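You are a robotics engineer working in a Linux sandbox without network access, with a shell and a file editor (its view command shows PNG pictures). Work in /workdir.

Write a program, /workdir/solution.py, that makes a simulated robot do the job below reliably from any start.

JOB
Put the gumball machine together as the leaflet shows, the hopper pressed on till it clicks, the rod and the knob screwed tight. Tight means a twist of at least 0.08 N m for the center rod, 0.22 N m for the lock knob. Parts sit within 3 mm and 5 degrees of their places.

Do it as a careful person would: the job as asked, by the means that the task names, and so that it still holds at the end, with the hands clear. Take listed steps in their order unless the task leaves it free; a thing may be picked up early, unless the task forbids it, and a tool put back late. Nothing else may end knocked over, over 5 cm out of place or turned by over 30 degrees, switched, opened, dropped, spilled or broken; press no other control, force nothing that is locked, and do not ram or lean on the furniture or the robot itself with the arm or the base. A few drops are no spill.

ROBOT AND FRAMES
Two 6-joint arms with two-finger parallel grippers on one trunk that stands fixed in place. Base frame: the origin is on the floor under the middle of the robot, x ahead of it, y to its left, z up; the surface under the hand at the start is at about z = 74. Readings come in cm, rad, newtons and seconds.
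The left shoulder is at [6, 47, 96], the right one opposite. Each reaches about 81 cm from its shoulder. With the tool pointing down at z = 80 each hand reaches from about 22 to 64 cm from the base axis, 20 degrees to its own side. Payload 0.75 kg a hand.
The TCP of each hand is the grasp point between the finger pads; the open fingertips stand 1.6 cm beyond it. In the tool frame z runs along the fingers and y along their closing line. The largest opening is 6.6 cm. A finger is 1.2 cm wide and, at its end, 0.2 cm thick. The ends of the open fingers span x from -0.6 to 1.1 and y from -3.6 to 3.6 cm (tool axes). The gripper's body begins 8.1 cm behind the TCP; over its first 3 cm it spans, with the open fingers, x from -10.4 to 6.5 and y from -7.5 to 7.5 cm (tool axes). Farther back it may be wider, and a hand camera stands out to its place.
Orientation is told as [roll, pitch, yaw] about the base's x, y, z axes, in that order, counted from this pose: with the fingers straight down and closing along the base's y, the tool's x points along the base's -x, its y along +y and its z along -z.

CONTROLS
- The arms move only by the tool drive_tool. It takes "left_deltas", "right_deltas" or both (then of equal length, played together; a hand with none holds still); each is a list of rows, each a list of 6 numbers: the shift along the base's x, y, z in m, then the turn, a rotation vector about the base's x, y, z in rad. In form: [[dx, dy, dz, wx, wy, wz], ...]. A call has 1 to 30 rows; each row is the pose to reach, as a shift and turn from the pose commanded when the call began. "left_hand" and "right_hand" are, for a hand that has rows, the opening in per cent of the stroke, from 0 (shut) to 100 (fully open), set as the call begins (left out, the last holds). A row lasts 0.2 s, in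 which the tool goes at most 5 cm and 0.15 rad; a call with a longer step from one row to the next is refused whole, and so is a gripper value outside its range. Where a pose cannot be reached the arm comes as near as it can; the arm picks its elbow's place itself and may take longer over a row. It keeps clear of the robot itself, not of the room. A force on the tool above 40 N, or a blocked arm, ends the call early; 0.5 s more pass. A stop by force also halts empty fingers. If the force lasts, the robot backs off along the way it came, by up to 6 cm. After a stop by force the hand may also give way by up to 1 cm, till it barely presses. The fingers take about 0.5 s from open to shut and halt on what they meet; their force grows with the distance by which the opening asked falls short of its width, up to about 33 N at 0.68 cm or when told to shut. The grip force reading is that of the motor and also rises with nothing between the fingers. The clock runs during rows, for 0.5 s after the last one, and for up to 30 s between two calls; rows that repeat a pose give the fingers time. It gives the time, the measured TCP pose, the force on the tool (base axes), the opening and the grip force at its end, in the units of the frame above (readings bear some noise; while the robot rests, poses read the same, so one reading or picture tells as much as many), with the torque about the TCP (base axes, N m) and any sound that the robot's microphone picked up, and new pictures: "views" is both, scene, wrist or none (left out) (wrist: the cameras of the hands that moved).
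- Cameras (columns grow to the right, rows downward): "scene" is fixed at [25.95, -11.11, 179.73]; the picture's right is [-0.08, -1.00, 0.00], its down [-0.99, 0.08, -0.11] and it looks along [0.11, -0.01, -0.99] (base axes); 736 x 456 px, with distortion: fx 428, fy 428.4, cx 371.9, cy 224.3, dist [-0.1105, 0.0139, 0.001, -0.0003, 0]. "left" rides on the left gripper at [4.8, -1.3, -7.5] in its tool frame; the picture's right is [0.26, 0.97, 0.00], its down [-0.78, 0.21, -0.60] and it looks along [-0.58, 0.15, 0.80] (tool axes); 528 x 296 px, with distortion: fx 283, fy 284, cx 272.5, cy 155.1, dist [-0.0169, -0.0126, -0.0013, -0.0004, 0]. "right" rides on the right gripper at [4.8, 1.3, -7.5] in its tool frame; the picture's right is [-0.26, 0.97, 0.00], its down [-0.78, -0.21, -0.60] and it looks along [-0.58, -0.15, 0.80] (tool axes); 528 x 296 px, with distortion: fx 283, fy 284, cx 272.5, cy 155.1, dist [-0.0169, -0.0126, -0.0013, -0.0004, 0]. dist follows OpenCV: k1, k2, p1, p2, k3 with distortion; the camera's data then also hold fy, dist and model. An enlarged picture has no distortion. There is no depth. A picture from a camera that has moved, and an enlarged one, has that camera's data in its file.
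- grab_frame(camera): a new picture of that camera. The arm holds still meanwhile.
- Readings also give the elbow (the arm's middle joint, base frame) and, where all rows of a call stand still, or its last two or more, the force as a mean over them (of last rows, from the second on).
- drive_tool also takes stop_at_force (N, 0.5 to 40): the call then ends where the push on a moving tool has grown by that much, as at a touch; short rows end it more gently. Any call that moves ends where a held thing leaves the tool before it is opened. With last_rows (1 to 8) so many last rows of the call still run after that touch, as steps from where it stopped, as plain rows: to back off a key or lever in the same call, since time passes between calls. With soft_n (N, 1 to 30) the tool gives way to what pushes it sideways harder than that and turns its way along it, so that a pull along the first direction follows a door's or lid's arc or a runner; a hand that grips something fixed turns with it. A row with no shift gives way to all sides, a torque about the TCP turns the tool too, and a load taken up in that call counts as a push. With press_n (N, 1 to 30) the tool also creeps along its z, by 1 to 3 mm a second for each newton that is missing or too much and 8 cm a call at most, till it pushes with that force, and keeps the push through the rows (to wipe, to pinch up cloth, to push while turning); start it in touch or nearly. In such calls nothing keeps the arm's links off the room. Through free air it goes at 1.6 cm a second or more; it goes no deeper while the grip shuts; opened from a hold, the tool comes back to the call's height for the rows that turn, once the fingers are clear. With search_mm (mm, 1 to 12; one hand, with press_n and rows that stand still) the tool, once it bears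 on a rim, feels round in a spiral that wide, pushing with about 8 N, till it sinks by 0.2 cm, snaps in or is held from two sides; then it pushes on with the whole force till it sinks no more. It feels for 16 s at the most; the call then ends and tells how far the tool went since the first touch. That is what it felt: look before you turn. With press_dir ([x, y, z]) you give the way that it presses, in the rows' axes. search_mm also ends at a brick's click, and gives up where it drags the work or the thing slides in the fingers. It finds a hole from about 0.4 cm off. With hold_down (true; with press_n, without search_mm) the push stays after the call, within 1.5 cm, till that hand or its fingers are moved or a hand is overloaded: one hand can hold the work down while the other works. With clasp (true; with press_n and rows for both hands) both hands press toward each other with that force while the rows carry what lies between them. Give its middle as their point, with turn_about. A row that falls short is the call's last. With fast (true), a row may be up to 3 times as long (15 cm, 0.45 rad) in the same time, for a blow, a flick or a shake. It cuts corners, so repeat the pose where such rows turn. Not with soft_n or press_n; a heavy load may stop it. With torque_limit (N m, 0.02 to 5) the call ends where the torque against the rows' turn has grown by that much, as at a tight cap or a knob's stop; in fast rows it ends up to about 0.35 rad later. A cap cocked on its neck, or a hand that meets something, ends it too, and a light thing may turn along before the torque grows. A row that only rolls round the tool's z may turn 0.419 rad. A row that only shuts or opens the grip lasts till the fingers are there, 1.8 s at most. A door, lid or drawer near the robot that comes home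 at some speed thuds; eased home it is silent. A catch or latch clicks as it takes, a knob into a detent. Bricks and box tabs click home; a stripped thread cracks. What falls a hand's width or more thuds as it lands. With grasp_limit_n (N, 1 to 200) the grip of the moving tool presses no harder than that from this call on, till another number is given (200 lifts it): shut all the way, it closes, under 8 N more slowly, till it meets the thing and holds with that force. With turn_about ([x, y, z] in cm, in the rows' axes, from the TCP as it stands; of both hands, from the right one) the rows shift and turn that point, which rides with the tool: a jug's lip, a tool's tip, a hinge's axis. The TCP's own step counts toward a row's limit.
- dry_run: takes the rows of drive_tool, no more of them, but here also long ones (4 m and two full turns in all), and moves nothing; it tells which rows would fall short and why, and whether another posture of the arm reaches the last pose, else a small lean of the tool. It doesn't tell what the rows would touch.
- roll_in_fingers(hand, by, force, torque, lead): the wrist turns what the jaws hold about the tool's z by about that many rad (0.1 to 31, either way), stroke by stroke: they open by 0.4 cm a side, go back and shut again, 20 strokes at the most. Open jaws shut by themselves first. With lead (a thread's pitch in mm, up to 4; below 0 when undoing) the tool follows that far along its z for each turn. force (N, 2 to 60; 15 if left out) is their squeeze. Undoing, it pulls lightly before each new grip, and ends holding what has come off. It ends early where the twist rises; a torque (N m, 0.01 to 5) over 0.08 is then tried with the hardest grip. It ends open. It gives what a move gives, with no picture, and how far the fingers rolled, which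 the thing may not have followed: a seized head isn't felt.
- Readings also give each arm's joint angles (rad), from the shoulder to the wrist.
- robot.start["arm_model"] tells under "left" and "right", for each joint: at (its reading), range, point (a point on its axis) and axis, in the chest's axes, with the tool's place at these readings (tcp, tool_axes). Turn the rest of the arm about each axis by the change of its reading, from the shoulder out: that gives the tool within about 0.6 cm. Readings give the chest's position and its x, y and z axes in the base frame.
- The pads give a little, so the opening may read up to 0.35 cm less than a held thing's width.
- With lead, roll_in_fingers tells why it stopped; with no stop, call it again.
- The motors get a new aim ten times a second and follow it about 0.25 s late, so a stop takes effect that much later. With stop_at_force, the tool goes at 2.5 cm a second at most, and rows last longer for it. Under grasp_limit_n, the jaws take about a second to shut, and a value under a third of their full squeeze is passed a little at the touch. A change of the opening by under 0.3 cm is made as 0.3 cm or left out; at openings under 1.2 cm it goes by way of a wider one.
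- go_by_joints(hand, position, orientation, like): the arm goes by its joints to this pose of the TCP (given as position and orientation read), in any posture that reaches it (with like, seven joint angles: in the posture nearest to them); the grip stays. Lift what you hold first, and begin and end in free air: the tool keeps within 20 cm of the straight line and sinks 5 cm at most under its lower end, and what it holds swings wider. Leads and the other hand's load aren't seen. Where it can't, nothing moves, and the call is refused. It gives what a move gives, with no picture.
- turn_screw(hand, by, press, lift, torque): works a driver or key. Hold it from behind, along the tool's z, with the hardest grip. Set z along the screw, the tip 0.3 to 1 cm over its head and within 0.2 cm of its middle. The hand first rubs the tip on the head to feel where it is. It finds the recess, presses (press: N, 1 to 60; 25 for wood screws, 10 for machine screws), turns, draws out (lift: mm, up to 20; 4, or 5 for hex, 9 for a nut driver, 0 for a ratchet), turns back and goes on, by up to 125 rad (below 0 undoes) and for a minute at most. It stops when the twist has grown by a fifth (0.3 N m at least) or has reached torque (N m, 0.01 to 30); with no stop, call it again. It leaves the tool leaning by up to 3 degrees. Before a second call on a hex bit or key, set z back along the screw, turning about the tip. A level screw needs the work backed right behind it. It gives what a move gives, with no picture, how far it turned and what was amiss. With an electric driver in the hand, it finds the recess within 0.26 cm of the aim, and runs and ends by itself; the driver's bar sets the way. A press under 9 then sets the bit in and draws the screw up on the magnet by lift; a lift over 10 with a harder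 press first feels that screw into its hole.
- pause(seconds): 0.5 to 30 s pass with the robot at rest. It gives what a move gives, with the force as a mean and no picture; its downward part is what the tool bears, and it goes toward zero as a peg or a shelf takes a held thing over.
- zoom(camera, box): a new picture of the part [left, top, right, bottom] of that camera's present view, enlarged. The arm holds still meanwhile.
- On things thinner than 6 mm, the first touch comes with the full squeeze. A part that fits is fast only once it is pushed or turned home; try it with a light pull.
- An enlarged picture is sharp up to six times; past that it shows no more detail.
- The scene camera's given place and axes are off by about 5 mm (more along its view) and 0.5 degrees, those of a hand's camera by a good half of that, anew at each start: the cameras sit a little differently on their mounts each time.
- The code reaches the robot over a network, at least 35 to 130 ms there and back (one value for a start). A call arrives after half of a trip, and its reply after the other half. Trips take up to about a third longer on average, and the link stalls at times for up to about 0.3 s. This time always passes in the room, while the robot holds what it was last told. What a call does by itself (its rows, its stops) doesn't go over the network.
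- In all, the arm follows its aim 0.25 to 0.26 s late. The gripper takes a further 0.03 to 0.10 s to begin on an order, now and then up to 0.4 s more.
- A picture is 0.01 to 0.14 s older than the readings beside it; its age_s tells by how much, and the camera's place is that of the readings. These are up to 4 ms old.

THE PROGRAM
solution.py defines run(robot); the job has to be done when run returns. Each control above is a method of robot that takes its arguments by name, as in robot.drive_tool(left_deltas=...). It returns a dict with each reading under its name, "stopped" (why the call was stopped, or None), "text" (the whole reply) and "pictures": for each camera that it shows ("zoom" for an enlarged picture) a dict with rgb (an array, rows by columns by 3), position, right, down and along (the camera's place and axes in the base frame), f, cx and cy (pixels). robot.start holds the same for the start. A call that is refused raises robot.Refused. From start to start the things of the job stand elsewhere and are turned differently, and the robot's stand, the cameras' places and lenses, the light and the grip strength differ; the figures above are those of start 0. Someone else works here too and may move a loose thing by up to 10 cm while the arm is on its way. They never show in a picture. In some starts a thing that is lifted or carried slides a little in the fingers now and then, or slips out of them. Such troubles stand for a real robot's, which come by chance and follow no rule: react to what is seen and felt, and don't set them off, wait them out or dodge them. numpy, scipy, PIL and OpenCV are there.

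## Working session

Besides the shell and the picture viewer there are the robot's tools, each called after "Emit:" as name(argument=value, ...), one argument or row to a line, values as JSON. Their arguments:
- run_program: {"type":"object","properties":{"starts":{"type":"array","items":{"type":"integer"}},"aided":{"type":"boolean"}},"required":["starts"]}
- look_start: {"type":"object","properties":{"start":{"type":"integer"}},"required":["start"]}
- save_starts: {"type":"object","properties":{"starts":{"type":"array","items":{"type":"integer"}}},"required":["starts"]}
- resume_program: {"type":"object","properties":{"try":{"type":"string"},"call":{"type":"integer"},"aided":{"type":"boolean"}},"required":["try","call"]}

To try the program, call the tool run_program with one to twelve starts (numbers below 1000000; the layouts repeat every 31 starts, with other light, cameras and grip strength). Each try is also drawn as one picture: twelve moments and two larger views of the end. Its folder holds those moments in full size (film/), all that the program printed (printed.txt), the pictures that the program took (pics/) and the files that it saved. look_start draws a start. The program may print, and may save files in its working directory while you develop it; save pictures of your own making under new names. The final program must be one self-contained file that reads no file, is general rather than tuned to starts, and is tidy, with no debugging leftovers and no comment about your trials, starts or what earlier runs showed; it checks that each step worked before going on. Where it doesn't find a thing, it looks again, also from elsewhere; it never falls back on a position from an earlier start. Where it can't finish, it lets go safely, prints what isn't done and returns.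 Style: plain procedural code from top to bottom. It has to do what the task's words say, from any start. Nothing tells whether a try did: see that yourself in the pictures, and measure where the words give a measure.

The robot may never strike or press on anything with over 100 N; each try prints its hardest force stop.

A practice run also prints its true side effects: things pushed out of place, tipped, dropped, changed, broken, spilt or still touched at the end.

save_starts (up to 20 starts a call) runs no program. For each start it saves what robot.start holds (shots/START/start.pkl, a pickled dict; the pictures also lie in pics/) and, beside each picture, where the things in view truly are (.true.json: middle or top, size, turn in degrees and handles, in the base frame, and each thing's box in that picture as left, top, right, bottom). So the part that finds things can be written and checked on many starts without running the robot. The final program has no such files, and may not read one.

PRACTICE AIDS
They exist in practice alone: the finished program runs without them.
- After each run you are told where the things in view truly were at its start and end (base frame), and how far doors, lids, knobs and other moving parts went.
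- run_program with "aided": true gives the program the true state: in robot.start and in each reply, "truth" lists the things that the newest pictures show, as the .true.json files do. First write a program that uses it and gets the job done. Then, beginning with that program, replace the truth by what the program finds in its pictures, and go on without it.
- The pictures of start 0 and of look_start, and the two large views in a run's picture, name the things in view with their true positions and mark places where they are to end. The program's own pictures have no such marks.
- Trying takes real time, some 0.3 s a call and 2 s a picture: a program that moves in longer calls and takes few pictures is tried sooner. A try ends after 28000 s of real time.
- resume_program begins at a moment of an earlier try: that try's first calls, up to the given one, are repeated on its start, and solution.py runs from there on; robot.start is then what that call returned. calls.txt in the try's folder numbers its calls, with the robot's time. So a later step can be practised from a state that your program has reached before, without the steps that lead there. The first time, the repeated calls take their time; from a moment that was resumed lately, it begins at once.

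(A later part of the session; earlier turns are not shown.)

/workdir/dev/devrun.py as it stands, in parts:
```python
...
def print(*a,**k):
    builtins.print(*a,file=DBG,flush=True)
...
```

Emit:
run_program(
  starts=[1012,1013,1014,1015,1016,1017,1018,1019,1020,1021,1022,1023],
  aided=false,
)

```text
start 1012: the program ran to its end; ended at 1918 s after 1111 calls; force stops 0; side effects: none; picture: runs/097_start1012/film.png
truly, at the start (base frame, cm): machine base middle [41.1, -13.1, 78.5], turned -89.0 degrees; coin cup middle [28.2, -15.3, 75.9], turned 9.0 degrees; coin mechanism middle [31.1, 17.7, 76.2], turned -166.0 degrees; candy wheel middle [50.5, 7.1, 75.2], turned 113.0 degrees; brush plate middle [57.5, 17.8, 74.8], turned 61.0 degrees; globe middle [55.7, -34.3, 78.8], turned -151.0 degrees; sealing ring middle [36.0, -27.5, 74.6], turned -7.0 degrees; machine lid middle [36.8, -41.9, 75.5], turned 64.0 degrees; hopper middle [55.6, -7.9, 76.5], turned -169.0 degrees; center rod middle [53.3, -22.5, 79.9], turned 90.0 degrees; lock knob middle [32.9, 2.7, 75.0], turned 15.0 degrees
truly, at the end (base frame, cm): machine base middle [40.9, -13.3, 78.5], turned -90.0 degrees; coin mechanism middle [35.8, -13.3, 80.7], turned -90.0 degrees; candy wheel middle [41.0, -13.4, 84.9], turned 89.0 degrees; brush plate middle [41.2, -13.6, 85.3], turned 30.0 degrees; globe middle [41.0, -13.4, 88.4], turned -90.0 degrees; sealing ring middle [41.0, -13.3, 93.1], turned 53.0 degrees; machine lid middle [40.9, -13.3, 94.6], turned 66.0 degrees; hopper middle [40.9, -13.3, 85.0], turned 90.0 degrees; lock knob middle [40.9, -13.3, 97.2], turned -119.0 degrees; green lead middle [31.0, -61.5, 74.3]; green plug middle [41.7, -56.3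, 74.6], turned -90.0 degrees; green plug middle [41.7, -66.7, 74.6], turned -90.0 degrees; green tray middle [46.6, 49.5, 75.4], turned -90.0 degrees; blue plug middle [41.8, -73.3, 74.6], turned -90.0 degrees; price flag middle [63.8, 55.0, 78.8], turned -90.0 degrees
The gumball machine is put together.

start 1013: the program ran to its end; ended at 2126 s after 1217 calls; force stops 0; side effects: none; picture: runs/097_start1013/film.png
truly, at the start (base frame, cm): machine base middle [41.5, -2.3, 78.5], turned 109.0 degrees; coin cup middle [45.5, 25.2, 75.9], turned -16.0 degrees; coin mechanism middle [31.0, 18.2, 76.2], turned -1.0 degrees; candy wheel middle [59.5, -6.3, 75.2], turned -123.0 degrees; brush plate middle [62.6, 21.5, 74.8], turned 74.0 degrees; globe middle [60.8, -30.9, 78.8], turned 169.0 degrees; sealing ring middle [33.3, -17.2, 74.6], turned 89.0 degrees; machine lid middle [42.4, -32.1, 75.5], turned -143.0 degrees; hopper middle [43.5, 13.8, 76.5], turned -79.0 degrees; center rod middle [58.3, -17.5, 79.9], turned 90.0 degrees; lock knob middle [63.8, 10.1, 75.0], turned -34.0 degrees
truly, at the end (base frame, cm): machine base middle [40.8, -13.0, 78.5], turned 108.0 degrees; coin cup middle [40.1, -13.4, 80.1], turned -72.0 degrees; candy wheel middle [40.9, -13.1, 84.9], turned -132.0 degrees; brush plate middle [40.9, -13.4, 85.3], turned -11.0 degrees; globe middle [40.9, -13.1, 88.4], turned -111.0 degrees; sealing ring middle [40.8, -13.1, 93.1], turned 109.0 degrees; machine lid middle [40.8, -13.1, 94.6], turned -154.0 degrees; hopper middle [40.8, -13.0, 85.0], turned -72.0 degrees; center rod middle [40.8, -13.0, 91.8], turned 108.0 degrees; lock knob middle [40.8, -13.0, 97.2], turned 65.0 degrees; green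 lead middle [36.0, -56.5, 74.3]; green plug middle [46.7, -61.7, 74.6], turned -90.0 degrees; green plug middle [46.7, -51.3, 74.6], turned -90.0 degrees; blue plug middle [46.8, -68.3, 74.6], turned -90.0 degrees; green tray middle [51.6, 54.5, 75.4], turned -90.0 degrees
The gumball machine is put together.

start 1014: the program ran to its end; ended at 2431 s after 1337 calls; force stops 0; side effects: none; picture: runs/097_start1014/film.png
truly, at the start (base frame, cm): machine base middle [42.6, -1.5, 78.5], turned -89.0 degrees; coin cup middle [29.3, 15.1, 75.9], turned 105.0 degrees; coin mechanism middle [33.9, 22.9, 76.2], turned -72.0 degrees; candy wheel middle [56.7, -8.7, 75.2], turned 54.0 degrees; brush plate middle [63.7, 19.9, 74.8], turned 48.0 degrees; globe middle [55.0, -32.8, 78.8], turned 93.0 degrees; sealing ring middle [27.8, -9.2, 74.6], turned 19.0 degrees; machine lid middle [32.0, -31.8, 75.5], turned -137.0 degrees; hopper middle [46.7, 16.5, 76.5], turned -92.0 degrees; center rod middle [53.3, -17.5, 79.9], turned 90.0 degrees; lock knob middle [31.1, 4.6, 75.0], turned -159.0 degrees; gumball machine leaflet middle [76.6, -9.4, 87.3], turned -95.0 degrees
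truly, at the end (base frame, cm): machine base middle [41.0, -12.8, 78.5], turned -91.0 degrees; coin mechanism middle [35.9, -12.8, 80.7], turned -91.0 degrees; candy wheel middle [41.0, -12.9, 84.9], turned 28.0 degrees; brush plate middle [40.8, -12.9, 85.3], turned -93.0 degrees; globe middle [41.1, -12.9, 88.4], turned 92.0 degrees; sealing ring middle [41.0, -12.9, 93.1], turned 15.0 degrees; machine lid middle [40.9, -12.9, 94.6], turned -137.0 degrees; hopper middle [41.0, -12.8, 85.0], turned -93.0 degrees; lock knob middle [41.0, -12.8, 97.2], turned 39.0 degrees; green lead middle [31.0, -56.5, 74.3]; green plug middle [41.7, -61.7, 74.6], turned -90.0 degrees; green plug middle [41.7, -51.3, 74.6], turned -90.0 degrees; blue plug middle [41.8, -68.3, 74.6], turned -90.0 degrees; green tray middle [46.6, 54.5, 75.4], turned -90.0 degrees; price flag middle [63.8, 60.0, 78.8], turned -90.0 degrees
cup: the base isn't where it was; trying again
wheel: the wheel has slid too far in the fingers to be carried; trying again
knob: the hopper has come loose; trying again
The gumball machine is put together.

start 1015: the program ran to its end; ended at 2078 s after 1177 calls; force stops 0; side effects: none; picture: runs/097_start1015/film.png
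truly, at the start (base frame, cm): machine base middle [47.9, -9.6, 78.5], turned -96.0 degrees; coin cup middle [29.6, 16.9, 75.9], turned 40.0 degrees; coin mechanism middle [31.9, -2.9, 76.2], turned 101.0 degrees; candy wheel middle [55.5, 4.8, 75.2], turned 74.0 degrees; brush plate middle [59.1, 19.8, 74.8], turned 173.0 degrees; globe middle [52.7, -32.4, 78.8], turned -37.0 degrees; sealing ring middle [31.9, -14.4, 74.6], turned -50.0 degrees; machine lid middle [33.8, -29.5, 75.5], turned -75.0 degrees; hopper middle [40.6, 14.5, 76.5], turned 4.0 degrees; center rod middle [58.3, -17.5, 79.9], turned 90.0 degrees; lock knob middle [58.6, -8.4, 75.0], turned 14.0 degrees
truly, at the end (base frame, cm): machine base middle [38.3, -15.7, 78.5], turned -100.0 degrees; coin cup middle [39.0, -15.9, 80.1], turned -99.0 degrees; coin mechanism middle [33.2, -14.9, 80.7], turned -100.0 degrees; candy wheel middle [38.3, -15.7, 84.9], turned 23.0 degrees; brush plate middle [38.5, -15.6, 85.3], turned 141.0 degrees; globe middle [38.4, -15.7, 88.4], turned -15.0 degrees; sealing ring middle [38.4, -15.8, 93.1], turned -32.0 degrees; machine lid middle [38.4, -15.7, 94.6], turned 7.0 degrees; hopper middle [38.3, -15.7, 85.0], turned -99.0 degrees; center rod middle [38.3, -15.7, 91.8], turned 35.0 degrees; lock knob middle [38.3, -15.7, 97.2], turned -67.0 degrees; green lead middle [36.0, -56.5, 74.3]; green plug middle [46.7, -61.7, 74.6], turned -90.0 degrees; green plug middle [46.7, -51.3, 74.6], turned -90.0 degrees; blue plug middle [46.8, -68.3, 74.6], turned -90.0 degrees; green tray middle [51.6, 54.5, 75.4], turned -90.0 degrees
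plate: the plate didn't come between the fingers; trying again
The gumball machine is put together.

start 1016: the program ran to its end; ended at 2120 s after 1200 calls; force stops 0; side effects: none; picture: runs/097_start1016/film.png
truly, at the start (base frame, cm): machine base middle [41.3, -11.7, 78.5], turned 5.0 degrees; coin cup middle [33.0, -24.9, 75.9], turned 119.0 degrees; coin mechanism middle [43.9, 16.9, 76.2], turned -133.0 degrees; candy wheel middle [28.9, 19.7, 75.2], turned 30.0 degrees; brush plate middle [55.5, 18.6, 74.8], turned 90.0 degrees; globe middle [53.8, -37.1, 78.8], turned 161.0 degrees; sealing ring middle [49.2, 2.1, 74.6], turned 179.0 degrees; machine lid middle [34.0, -37.8, 75.5], turned 13.0 degrees; hopper middle [34.8, 3.7, 76.5], turned -105.0 degrees; center rod middle [53.3, -17.5, 79.9], turned 90.0 degrees; lock knob middle [27.6, -13.5, 75.0], turned -3.0 degrees
truly, at the end (base frame, cm): machine base middle [41.9, -13.8, 78.5], turned 8.0 degrees; coin mechanism middle [42.6, -19.0, 80.6], turned 8.0 degrees; candy wheel middle [41.9, -13.9, 84.9], turned 10.0 degrees; brush plate middle [42.0, -14.2, 85.3], turned 8.0 degrees; globe middle [42.0, -13.8, 88.4], turned -161.0 degrees; sealing ring middle [42.0, -13.9, 93.1], turned -174.0 degrees; machine lid middle [41.9, -13.9, 94.6], turned 21.0 degrees; hopper middle [41.9, -13.8, 85.0], turned 8.0 degrees; center rod middle [41.9, -13.8, 91.8], turned -68.0 degrees; lock knob middle [41.9, -13.8, 97.2], turned 102.0 degrees; green lead middle [31.1, -56.5, 74.3]; green plug middle [41.8, -61.7, 74.6], turned -90.0 degrees; green plug middle [41.8, -51.3, 74.6], turned -90.0 degrees; blue plug middle [41.8, -68.3, 74.6], turned -90.0 degrees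; green tray middle [46.6, 54.5, 75.4], turned -90.0 degrees; price flag middle [63.8, 60.0, 78.8], turned -90.0 degrees
mechanism: the mechanism slipped out of the fingers; trying again
The gumball machine is put together.

start 1017: the program ran to its end; ended at 2087 s after 1199 calls; force stops 0; side effects: none; picture: runs/097_start1017/film.png
truly, at the start (base frame, cm): machine base middle [53.9, -16.4, 78.5], turned 172.0 degrees; coin cup middle [51.6, 0.1, 75.9], turned -142.0 degrees; coin mechanism middle [36.5, -7.6, 76.2], turned 64.0 degrees; candy wheel middle [41.4, 3.6, 75.2], turned 170.0 degrees; brush plate middle [67.1, 21.8, 74.8], turned 158.0 degrees; globe middle [62.6, -32.6, 78.8], turned 9.0 degrees; sealing ring middle [38.3, -23.3, 74.6], turned 97.0 degrees; machine lid middle [41.3, -37.2, 75.5], turned -175.0 degrees; hopper middle [42.2, 17.2, 76.5], turned -161.0 degrees; center rod middle [63.3, -17.5, 79.9], turned 90.0 degrees; lock knob middle [55.4, 9.3, 75.0], turned 118.0 degrees
truly, at the end (base frame, cm): machine base middle [39.8, -15.0, 78.5], turned 170.0 degrees; coin mechanism middle [40.8, -9.9, 80.6], turned 170.0 degrees; candy wheel middle [39.9, -15.0, 84.9], turned 111.0 degrees; brush plate middle [40.2, -15.2, 85.3], turned 50.0 degrees; globe middle [39.9, -15.0, 88.4], turned 92.0 degrees; sealing ring middle [39.9, -14.9, 93.1], turned 89.0 degrees; machine lid middle [39.9, -14.9, 94.6], turned 179.0 degrees; hopper middle [39.8, -15.0, 85.0], turned 170.0 degrees; center rod middle [39.9, -15.0, 91.8], turned 111.0 degrees; lock knob middle [39.9, -15.0, 97.2], turned -20.0 degrees; green lead middle [41.0, -56.5, 74.3]; green plug middle [51.7, -61.7, 74.6], turned -90.0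 degrees; green plug middle [51.7, -51.3, 74.6], turned -90.0 degrees; blue plug middle [51.8, -68.3, 74.6], turned -90.0 degrees; green tray middle [56.6, 54.5, 75.4], turned -90.0 degrees
The gumball machine is put together.

start 1018: the program ran to its end; ended at 2095 s after 1199 calls; force stops 0; side effects: none; picture: runs/097_start1018/film.png
truly, at the start (base frame, cm): machine base middle [34.0, -11.7, 78.5], turned 173.0 degrees; coin cup middle [53.4, -10.6, 75.9], turned -97.0 degrees; coin mechanism middle [33.6, 13.6, 76.2], turned 169.0 degrees; candy wheel middle [57.5, -19.3, 75.2], turned -176.0 degrees; brush plate middle [56.7, 10.6, 74.8], turned 133.0 degrees; globe middle [44.5, -42.7, 78.8], turned -62.0 degrees; sealing ring middle [41.9, -26.2, 74.6], turned 16.0 degrees; machine lid middle [27.6, -33.6, 75.5], turned 176.0 degrees; hopper middle [37.8, 3.5, 76.5], turned -83.0 degrees; center rod middle [53.3, -27.5, 79.9], turned 90.0 degrees; lock knob middle [46.6, -13.5, 75.0], turned -178.0 degrees; gumball machine leaflet middle [75.1, -17.7, 87.3], turned -88.0 degrees
truly, at the end (base frame, cm): machine base middle [30.0, -16.7, 78.5], turned 170.0 degrees; coin mechanism middle [31.0, -11.7, 80.7], turned 170.0 degrees; brush plate middle [30.3, -17.0, 85.3], turned 50.0 degrees; globe middle [30.1, -16.7, 88.4], turned -38.0 degrees; sealing ring middle [30.2, -16.8, 93.1], turned 6.0 degrees; machine lid middle [30.1, -16.7, 94.6], turned -172.0 degrees; hopper middle [30.0, -16.7, 85.0], turned 170.0 degrees; center rod middle [30.0, -16.7, 91.8], turned 50.0 degrees; lock knob middle [30.0, -16.7, 97.2], turned 125.0 degrees; green lead middle [31.0, -66.5, 74.3]; green plug middle [41.7, -61.3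, 74.6], turned -90.0 degrees; green plug middle [41.7, -71.7, 74.6], turned -90.0 degrees; green tray middle [46.6, 44.5, 75.4], turned -90.0 degrees; blue plug middle [41.8, -78.3, 74.6], turned -90.0 degrees; price flag middle [63.8, 50.0, 78.8], turned -90.0 degrees
hopper: the hopper slipped out of the fingers; trying again
hopper: the hopper isn't where it was; trying again
plate: the plate has slid too far in the fingers to be carried; trying again
The gumball machine is put together.

start 1019: the program ran to its end; ended at 2238 s after 1325 calls; force stops 0; side effects: none; picture: runs/097_start1019/film.png
truly, at the start (base frame, cm): machine base middle [46.3, -6.0, 78.5], turned -90.0 degrees; coin cup middle [39.2, 13.7, 75.9], turned 7.0 degrees; coin mechanism middle [51.2, 13.5, 76.2], turned -105.0 degrees; candy wheel middle [54.4, 23.7, 75.2], turned -14.0 degrees; brush plate middle [30.4, 5.5, 74.8], turned 7.0 degrees; globe middle [57.1, -32.6, 78.8], turned -25.0 degrees; sealing ring middle [32.1, -12.5, 74.6], turned -54.0 degrees; machine lid middle [40.1, -26.6, 75.5], turned 94.0 degrees; hopper middle [60.0, -7.8, 76.5], turned -177.0 degrees; center rod middle [58.3, -17.5, 79.9], turned 90.0 degrees; lock knob middle [59.0, 5.7, 75.0], turned 65.0 degrees
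truly, at the end (base frame, cm): machine base middle [41.7, -11.4, 78.5], turned -91.0 degrees; coin cup middle [42.6, -11.5, 80.1], turned -91.0 degrees; coin mechanism middle [36.5, -11.4, 80.6], turned -91.0 degrees; candy wheel middle [41.8, -11.4, 84.9], turned -30.0 degrees; globe middle [41.8, -11.5, 88.4], turned -21.0 degrees; sealing ring middle [41.8, -11.5, 93.1], turned -83.0 degrees; machine lid middle [41.7, -11.5, 94.6], turned -143.0 degrees; hopper middle [41.7, -11.4, 85.0], turned -91.0 degrees; center rod middle [41.7, -11.4, 91.8], turned 119.0 degrees; lock knob middle [41.7, -11.4, 97.2], turned -135.0 degrees; green lead middle [36.1, -56.5, 74.3]; green plug middle [46.8, -61.7, 74.6], turned -90.0 degrees; green plug middle [46.8, -51.3, 74.6], turned -90.0 degrees; blue plug middle [46.8, -68.3, 74.6], turned -90.0 degrees; green tray middle [51.6, 54.5, 75.4], turned -90.0 degrees
knob: the knob slipped out of the fingers; trying again
The gumball machine is put together.

start 1020: the program ran to its end; ended at 2354 s after 1345 calls; force stops 0; side effects: none; picture: runs/097_start1020/film.png
truly, at the start (base frame, cm): machine base middle [50.3, 1.1, 78.5], turned -96.0 degrees; coin cup middle [46.1, 28.8, 75.9], turned 5.0 degrees; coin mechanism middle [33.5, 28.6, 76.2], turned -112.0 degrees; candy wheel middle [61.2, 24.2, 75.2], turned -74.0 degrees; brush plate middle [49.5, 18.5, 74.8], turned -29.0 degrees; globe middle [55.9, -32.2, 78.8], turned 178.0 degrees; sealing ring middle [34.4, -0.3, 74.6], turned 101.0 degrees; machine lid middle [37.9, -32.6, 75.5], turned 26.0 degrees; hopper middle [29.1, 16.3, 76.5], turned -177.0 degrees; center rod middle [53.3, -12.5, 79.9], turned 90.0 degrees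; lock knob middle [61.1, -5.7, 75.0], turned -119.0 degrees
truly, at the end (base frame, cm): machine base middle [39.3, -14.2, 78.5], turned -93.0 degrees; coin cup middle [40.0, -14.4, 80.1], turned -92.0 degrees; coin mechanism middle [34.2, -14.1, 80.7], turned -93.0 degrees; candy wheel middle [39.3, -14.3, 84.9], turned -152.0 degrees; brush plate middle [39.0, -14.4, 85.3], turned -92.0 degrees; globe middle [39.3, -14.4, 88.4], turned 174.0 degrees; sealing ring middle [39.3, -14.4, 93.1], turned 36.0 degrees; machine lid middle [39.3, -14.3, 94.6], turned 20.0 degrees; hopper middle [39.3, -14.2, 85.0], turned 88.0 degrees; center rod middle [39.3, -14.2, 91.8], turned 118.0 degrees; lock knob middle [39.3, -14.2, 97.2], turned -166.0 degrees; green lead middle [31.0, -51.5, 74.3]; green plug middle [41.7, -56.7, 74.6], turned -90.0 degrees; blue plug middle [41.8, -63.3, 74.6], turned -90.0 degrees; green plug middle [41.7, -46.3, 74.6], turned -90.0 degrees; green tray middle [46.6, 59.5, 75.4], turned -90.0 degrees
The gumball machine is put together.

start 1021: the program ran to its end; ended at 2153 s after 1241 calls; force stops 0; side effects: none; picture: runs/097_start1021/film.png
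truly, at the start (base frame, cm): machine base middle [35.8, 5.0, 78.5], turned -83.0 degrees; coin cup middle [36.2, 21.4, 75.9], turned 145.0 degrees; coin mechanism middle [55.4, 7.0, 76.2], turned 10.0 degrees; candy wheel middle [55.4, -2.4, 75.2], turned 19.0 degrees; brush plate middle [64.4, 15.6, 74.8], turned -171.0 degrees; globe middle [55.8, -36.8, 78.8], turned 156.0 degrees; sealing ring middle [47.9, -15.6, 74.6], turned 99.0 degrees; machine lid middle [32.8, -35.4, 75.5], turned -167.0 degrees; hopper middle [50.3, 26.6, 76.5], turned -146.0 degrees; center rod middle [58.3, -17.5, 79.9], turned 90.0 degrees; lock knob middle [30.4, -13.3, 75.0], turned 174.0 degrees
truly, at the end (base frame, cm): machine base middle [32.9, -18.7, 78.5], turned -83.0 degrees; coin cup middle [33.7, -18.6, 80.1], turned 97.0 degrees; coin mechanism middle [27.9, -19.3, 80.7], turned -83.0 degrees; brush plate middle [33.2, -19.0, 85.3], turned 37.0 degrees; globe middle [33.1, -18.6, 88.4], turned 162.0 degrees; sealing ring middle [33.0, -18.6, 93.1], turned 105.0 degrees; machine lid middle [33.0, -18.6, 94.6], turned -159.0 degrees; hopper middle [32.9, -18.7, 85.0], turned 96.0 degrees; center rod middle [32.9, -18.7, 91.8], turned 126.0 degrees; lock knob middle [32.9, -18.7, 97.2], turned 111.0 degrees; green lead middle [36.1, -56.5, 74.3]; green plug middle [46.8, -61.7, 74.6], turned -90.0 degrees; green plug middle [46.8, -51.3, 74.6], turned -90.0 degrees; blue plug middle [46.8, -68.3, 74.6], turned -90.0 degrees; green tray middle [51.6, 54.5, 75.4], turned -90.0 degrees
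The gumball machine is put together.

start 1022: the program ran to its end; ended at 2075 s after 1172 calls; force stops 0; side effects: none; picture: runs/097_start1022/film.png
truly, at the start (base frame, cm): machine base middle [46.7, 2.0, 78.5], turned -6.0 degrees; coin cup middle [36.6, 24.1, 75.9], turned 77.0 degrees; coin mechanism middle [32.1, 5.6, 76.2], turned -60.0 degrees; candy wheel middle [44.1, 15.5, 75.2], turned 95.0 degrees; brush plate middle [63.0, -9.7, 74.8], turned 79.0 degrees; globe middle [61.5, -28.4, 78.8], turned 180.0 degrees; sealing ring middle [33.1, -9.8, 74.6], turned 89.0 degrees; machine lid middle [38.4, -23.2, 75.5], turned 70.0 degrees; hopper middle [57.2, 18.0, 76.5], turned 29.0 degrees; center rod middle [58.3, -17.5, 79.9], turned 90.0 degrees; lock knob middle [43.1, -13.4, 75.0], turned 35.0 degrees
truly, at the end (base frame, cm): machine base middle [44.4, -28.3, 78.5], turned -3.0 degrees; coin cup middle [44.4, -27.6, 80.1], turned 176.0 degrees; coin mechanism middle [44.1, -33.6, 80.6], turned -3.0 degrees; candy wheel middle [44.4, -28.4, 84.9], turned -3.0 degrees; brush plate middle [44.6, -28.3, 85.3], turned 117.0 degrees; globe middle [44.5, -28.4, 88.4], turned 116.0 degrees; sealing ring middle [44.5, -28.4, 93.1], turned 55.0 degrees; machine lid middle [44.5, -28.3, 94.6], turned 70.0 degrees; hopper middle [44.4, -28.3, 85.0], turned -3.0 degrees; center rod middle [44.4, -28.3, 91.8], turned 116.0 degrees; lock knob middle [44.4, -28.3, 97.2], turned 10.0 degrees; green lead middle [36.1, -56.5, 74.3]; green plug middle [46.8, -61.7, 74.6], turned -90.0 degrees; green plug middle [46.8, -51.3, 74.6], turned -90.0 degrees; blue plug middle [46.8, -68.3, 74.6], turned -90.0 degrees; green tray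 middle [51.6, 54.5, 75.4], turned -90.0 degrees
The gumball machine is put together.

start 1023: the program ran to its end; ended at 2137 s after 1245 calls; force stops 0; side effects: none; picture: runs/097_start1023/film.png
truly, at the start (base frame, cm): machine base middle [41.5, -11.5, 78.5], turned 14.0 degrees; coin cup middle [33.0, 3.4, 75.9], turned -93.0 degrees; coin mechanism middle [35.0, 12.0, 76.2], turned 121.0 degrees; candy wheel middle [63.9, 2.9, 75.2], turned 34.0 degrees; brush plate middle [46.6, 14.6, 74.8], turned 11.0 degrees; globe middle [55.3, -43.5, 78.8], turned -126.0 degrees; sealing ring middle [36.9, -27.3, 74.6], turned 117.0 degrees; machine lid middle [37.5, -41.4, 75.5], turned 103.0 degrees; hopper middle [46.8, 4.0, 76.5], turned -90.0 degrees; center rod middle [58.3, -27.5, 79.9], turned 90.0 degrees; lock knob middle [65.8, -11.8, 75.0], turned 93.0 degrees
truly, at the end (base frame, cm): machine base middle [41.5, -11.5, 78.5], turned 14.0 degrees; coin cup middle [41.3, -10.8, 80.1], turned 14.0 degrees; coin mechanism middle [42.8, -16.6, 80.6], turned 15.0 degrees; candy wheel middle [41.5, -11.6, 84.9], turned 15.0 degrees; brush plate middle [41.6, -11.9, 85.3], turned 14.0 degrees; globe middle [41.4, -11.5, 88.4], turned -108.0 degrees; sealing ring middle [41.4, -11.6, 93.1], turned -166.0 degrees; machine lid middle [41.5, -11.6, 94.6], turned 118.0 degrees; hopper middle [41.5, -11.5, 85.0], turned -166.0 degrees; center rod middle [41.5, -11.5, 91.8], turned 44.0 degrees; lock knob middle [41.5, -11.5, 97.2], turned 68.0 degrees; green lead middle [36.0, -66.5, 74.3]; green plug middle [46.7, -61.3, 74.6], turned -90.0 degrees; green plug middle [46.7, -71.7, 74.6], turned -90.0 degrees; green tray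 middle [51.6, 44.5, 75.4], turned -90.0 degrees; blue plug middle [46.8, -78.3, 74.6], turned -90.0 degrees
globe: the globe isn't where it was; trying again
knob: the knob slipped out of the fingers; trying again
The gumball machine is put together.
```

```bash
cd /workdir; cp solution.py dev/final_v2.py; cmp solution.py runs/097_start1014/solution.py && echo same; cat dev/endcheck.py | head -40; dev/py dev/endcheck.py 097; ls runs/097_start1014 runs/097_start1014/film; tail -5 runs/097_start1014/calls.txt; cat runs/097_start1014/printed.txt; cat src/h_screwing.py | sed -n 1,10p; sed -n 52,121p src/h_screwing.py
```

```text
same
import pickle,sys,glob,numpy as np
def wrap(a,p): return (a+p/2)%p-p/2
Z=dict(cup=80.1,mechanism=80.65,hopper=85.0,wheel=84.9,plate=85.3,rod=91.8,globe=88.4,ring=93.1,lid=94.6,knob=97.2)
PER=dict(cup=180,mechanism=360,hopper=180,wheel=60,plate=120)
for d in sorted(sum([glob.glob('/workdir/runs/%s_start*'%r) for r in sys.argv[1:]],[])):
    try: log=pickle.load(open(d+'/log.pkl','rb'))['log']
    except Exception: continue
    T={}
    for n,kw,r in log:
        for x in r.get('truth') or []:
            k=x['name'].split()[-1]
            if 'foot_top_z' in x: T[k]=x
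    if 'base' not in T: continue
    b=T['base']; out=[]
    for k in Z:
        x=T[k]; a=np.radians(b['yaw']); dd=np.array(x['centre'][:2])-b['centre'][:2]; dd=np.array([[np.cos(a),np.sin(a)],[-np.sin(a),np.cos(a)]])@dd
        dd-={'cup':[0,.73],'mechanism':[0,-5.13]}.get(k,[0,0])
        out.append('%s %.0f/%.0f/%d%s'%(k[:2],10*np.hypot(*dd),10*(x['centre'][2]-Z[k]),x['tilt'],' y%.0f'%wrap(x['yaw']-b['yaw'],PER[k]) if k in PER else ''))
    print(d.split('/')[-1],' | '.join(out))
runs/097_start1014:
calls.txt
film
film.png
pics
printed.txt
solution.py

runs/097_start1014/film:
00_0s.png
01_52s.png
02_134s.png
03_230s.png
04_360s.png
05_556s.png
06_847s.png
07_1043s.png
08_1286s.png
09_1582s.png
10_2054s.png
11_2431s.png
1333 2423.3 s go_by_joints
1334 2424.8 s drive_tool
1335 2428.7 s drive_tool
1336 2429.5 s go_by_joints
1337 2431.2 s drive_tool
cup: the base isn't where it was; trying again
wheel: the wheel has slid too far in the fingers to be carried; trying again
knob: the hopper has come loose; trying again
The gumball machine is put together.
# ---------------------------------------------------------------- screwing

# For each screwed part: the twist (N m) beyond which it counts as tight, and its height then.
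THREADS = {"rod": (0.17, 12.3), "knob": (0.27, 22.2)}
FLATS = {"rod": 6, "knob": 12}
PITCH = 0.1
STROKE = np.pi / 3
FREE_STROKES = 31




def seated(world):
    return max(world["twists"]) > 0.05


def tight(world, name):
    return np.mean(sorted(world["twists"])[-3:]) > THREADS[name][0]


def note_twist(world, twist_now, idle):
    if twist_now - idle > 0.03:
        twist_now = (twist_now + call(world, "pause", seconds=0.5)["right_moment"][2]) / 2
    world["twists"].append(twist_now - idle)
    print("   ", 0, round(twist_now - idle, 3), world["reply"]["right_mean force"], opening(world, "right"), tr("knob" if "knob" in machine(world) else "rod"), tr("base"))  # DBG


def shut_on(world, name, force):
    set_fingers(world, "right", 0, 5, grasp_limit_n=force)
    if abs(opening(world, "right") - GRIPS[name][1]) > 0.3:
        raise Trouble(f"the {name} didn't come between the fingers")
    return opening(world, "right")


def find_flats(world, name):
    """Feels round a part for where it is narrowest, and leaves the open fingers square to these flats."""
    side, widths = 2 * np.pi / FLATS[name], []
    for _ in range(6):
        widths.append(shut_on(world, name, 7))
        roll_back(world, name, side / 6)
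    flats = np.angle(-np.exp(-2j * np.pi * np.arange(6) / 6) @ widths) / FLATS[name]
    print("    flats", widths, round(np.degrees(flats)))  # DBG
    nudge(world, np.zeros(3), flats - 0.02)


def light_stroke(world, name, idle):
    """Turns a part on with a light grip, and no farther than to where it begins to bear."""
    shut_on(world, name, 14)
    for _ in range(3):
        if not seated(world):
            note_twist(world, roll(world, STROKE / 3), idle)


def firm_stroke(world, name, idle):
    """Turns a part on by one of its sides, in small steps and with the hardest grip, bearing down on it."""
    find_flats(world, name)
    shut_on(world, name, 7)
    roll(world, 0.0, width=0, grasp_limit_n=14)
    for _ in range(72 // FLATS[name]):
        if not tight(world, name):
            note_twist(world, roll(world, 2 * np.pi / 72, push=6.0, width=0, grasp_limit_n=200), idle)


def tighten(world, name, idle):
    """Goes on stroke by stroke, each at the same height on the part, until the twist has clearly passed the mark."""
    height = lambda: forward("right", world["aim"]["right"])[0][2, 3]
    level = height()
    for _ in range(20):
        if tight(world, name):
            return
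        if seated(world):
            firm_stroke(world, name, idle)
        else:
            light_stroke(world, name, idle)
            level -= PITCH * STROKE / (2 * np.pi)
        nudge(world, UP * max(level - height(), 0))
        roll_back(world, name, 0 if seated(world) else STROKE)
    raise Trouble(f"the {name} doesn't get tight")
```

View /workdir/runs/097_start1014/film.png

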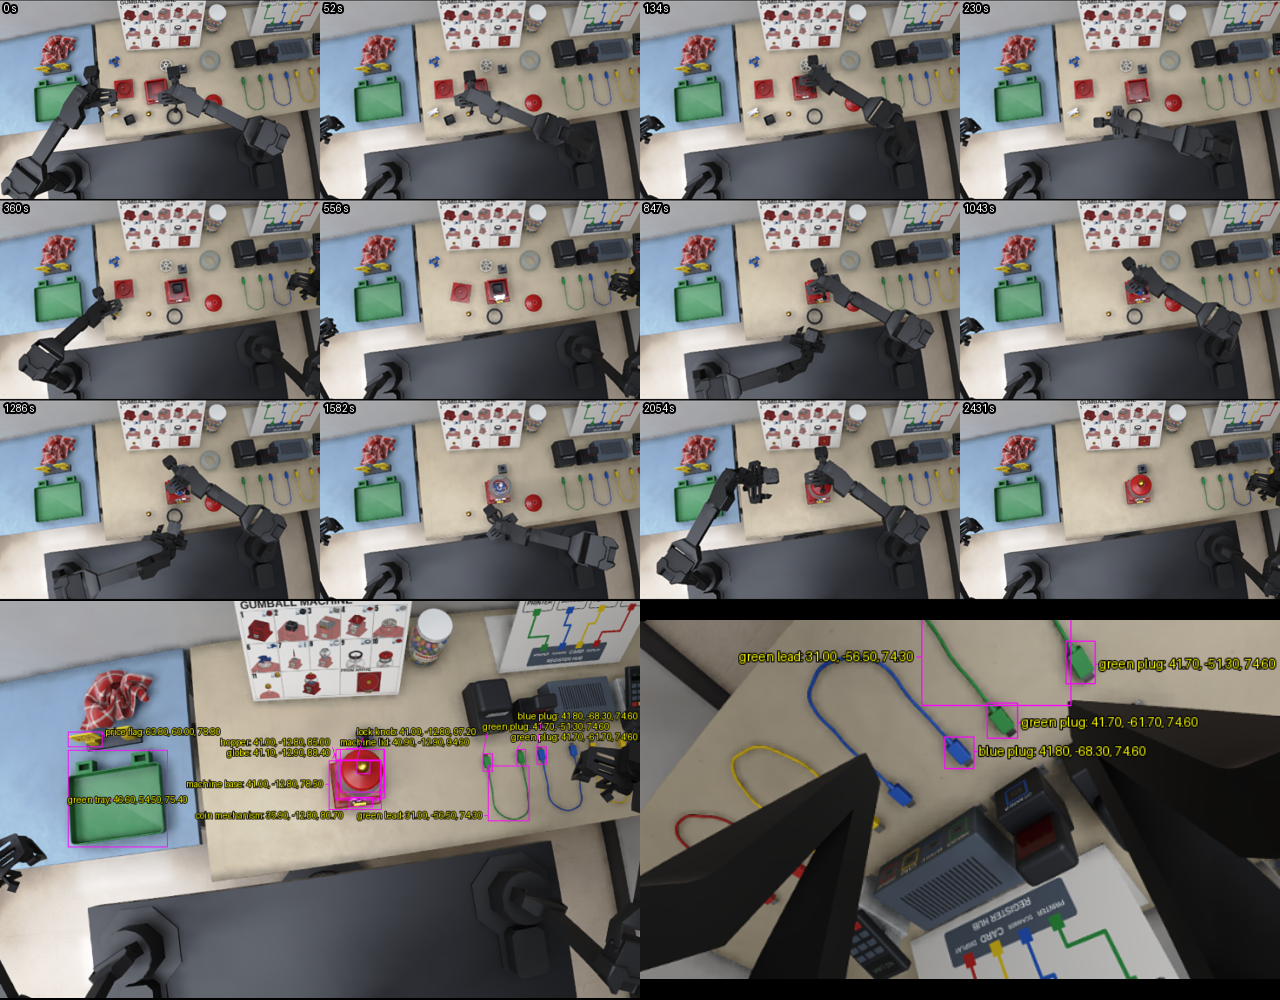

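```bash
cd /workdir; for d in runs/097_start*; do cmp -s solution.py $d/solution.py || echo differs $d; done; python3 - <<'E'
import re,ast
s=open('/workdir/solution.py').read(); ast.parse(s)
print('lines',s.count('\n'),'longest',max(map(len,s.splitlines())),'blank runs',len(re.findall(r'\n{4,}',s)),'prints',len(re.findall(r'\bprint\(',s)),'file access',re.findall(r'\bopen\(|imread|np\.load|pickle',s))
E
grep -c "" runs/097_start*/printed.txt | tr '\n' ' '; echo; cat runs/097_start*/printed.txt | sort | uniq -c
```

```text
lines 2283 longest 120 blank runs 0 prints 3 file access []
runs/097_start1012/printed.txt:1 runs/097_start1013/printed.txt:1 runs/097_start1014/printed.txt:4 runs/097_start1015/printed.txt:2 runs/097_start1016/printed.txt:2 runs/097_start1017/printed.txt:1 runs/097_start1018/printed.txt:4 runs/097_start1019/printed.txt:2 runs/097_start1020/printed.txt:1 runs/097_start1021/printed.txt:1 runs/097_start1022/printed.txt:1 runs/097_start1023/printed.txt:3 
     12 The gumball machine is put together.
      1 cup: the base isn't where it was; trying again
      1 globe: the globe isn't where it was; trying again
      1 hopper: the hopper isn't where it was; trying again
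      1 hopper: the hopper slipped out of the fingers; trying again
      1 knob: the hopper has come loose; trying again
      2 knob: the knob slipped out of the fingers; trying again
      1 mechanism: the mechanism slipped out of the fingers; trying again
      1 plate: the plate didn't come between the fingers; trying again
      1 plate: the plate has slid too far in the fingers to be carried; trying again
      1 wheel: the wheel has slid too far in the fingers to be carried; trying again
```

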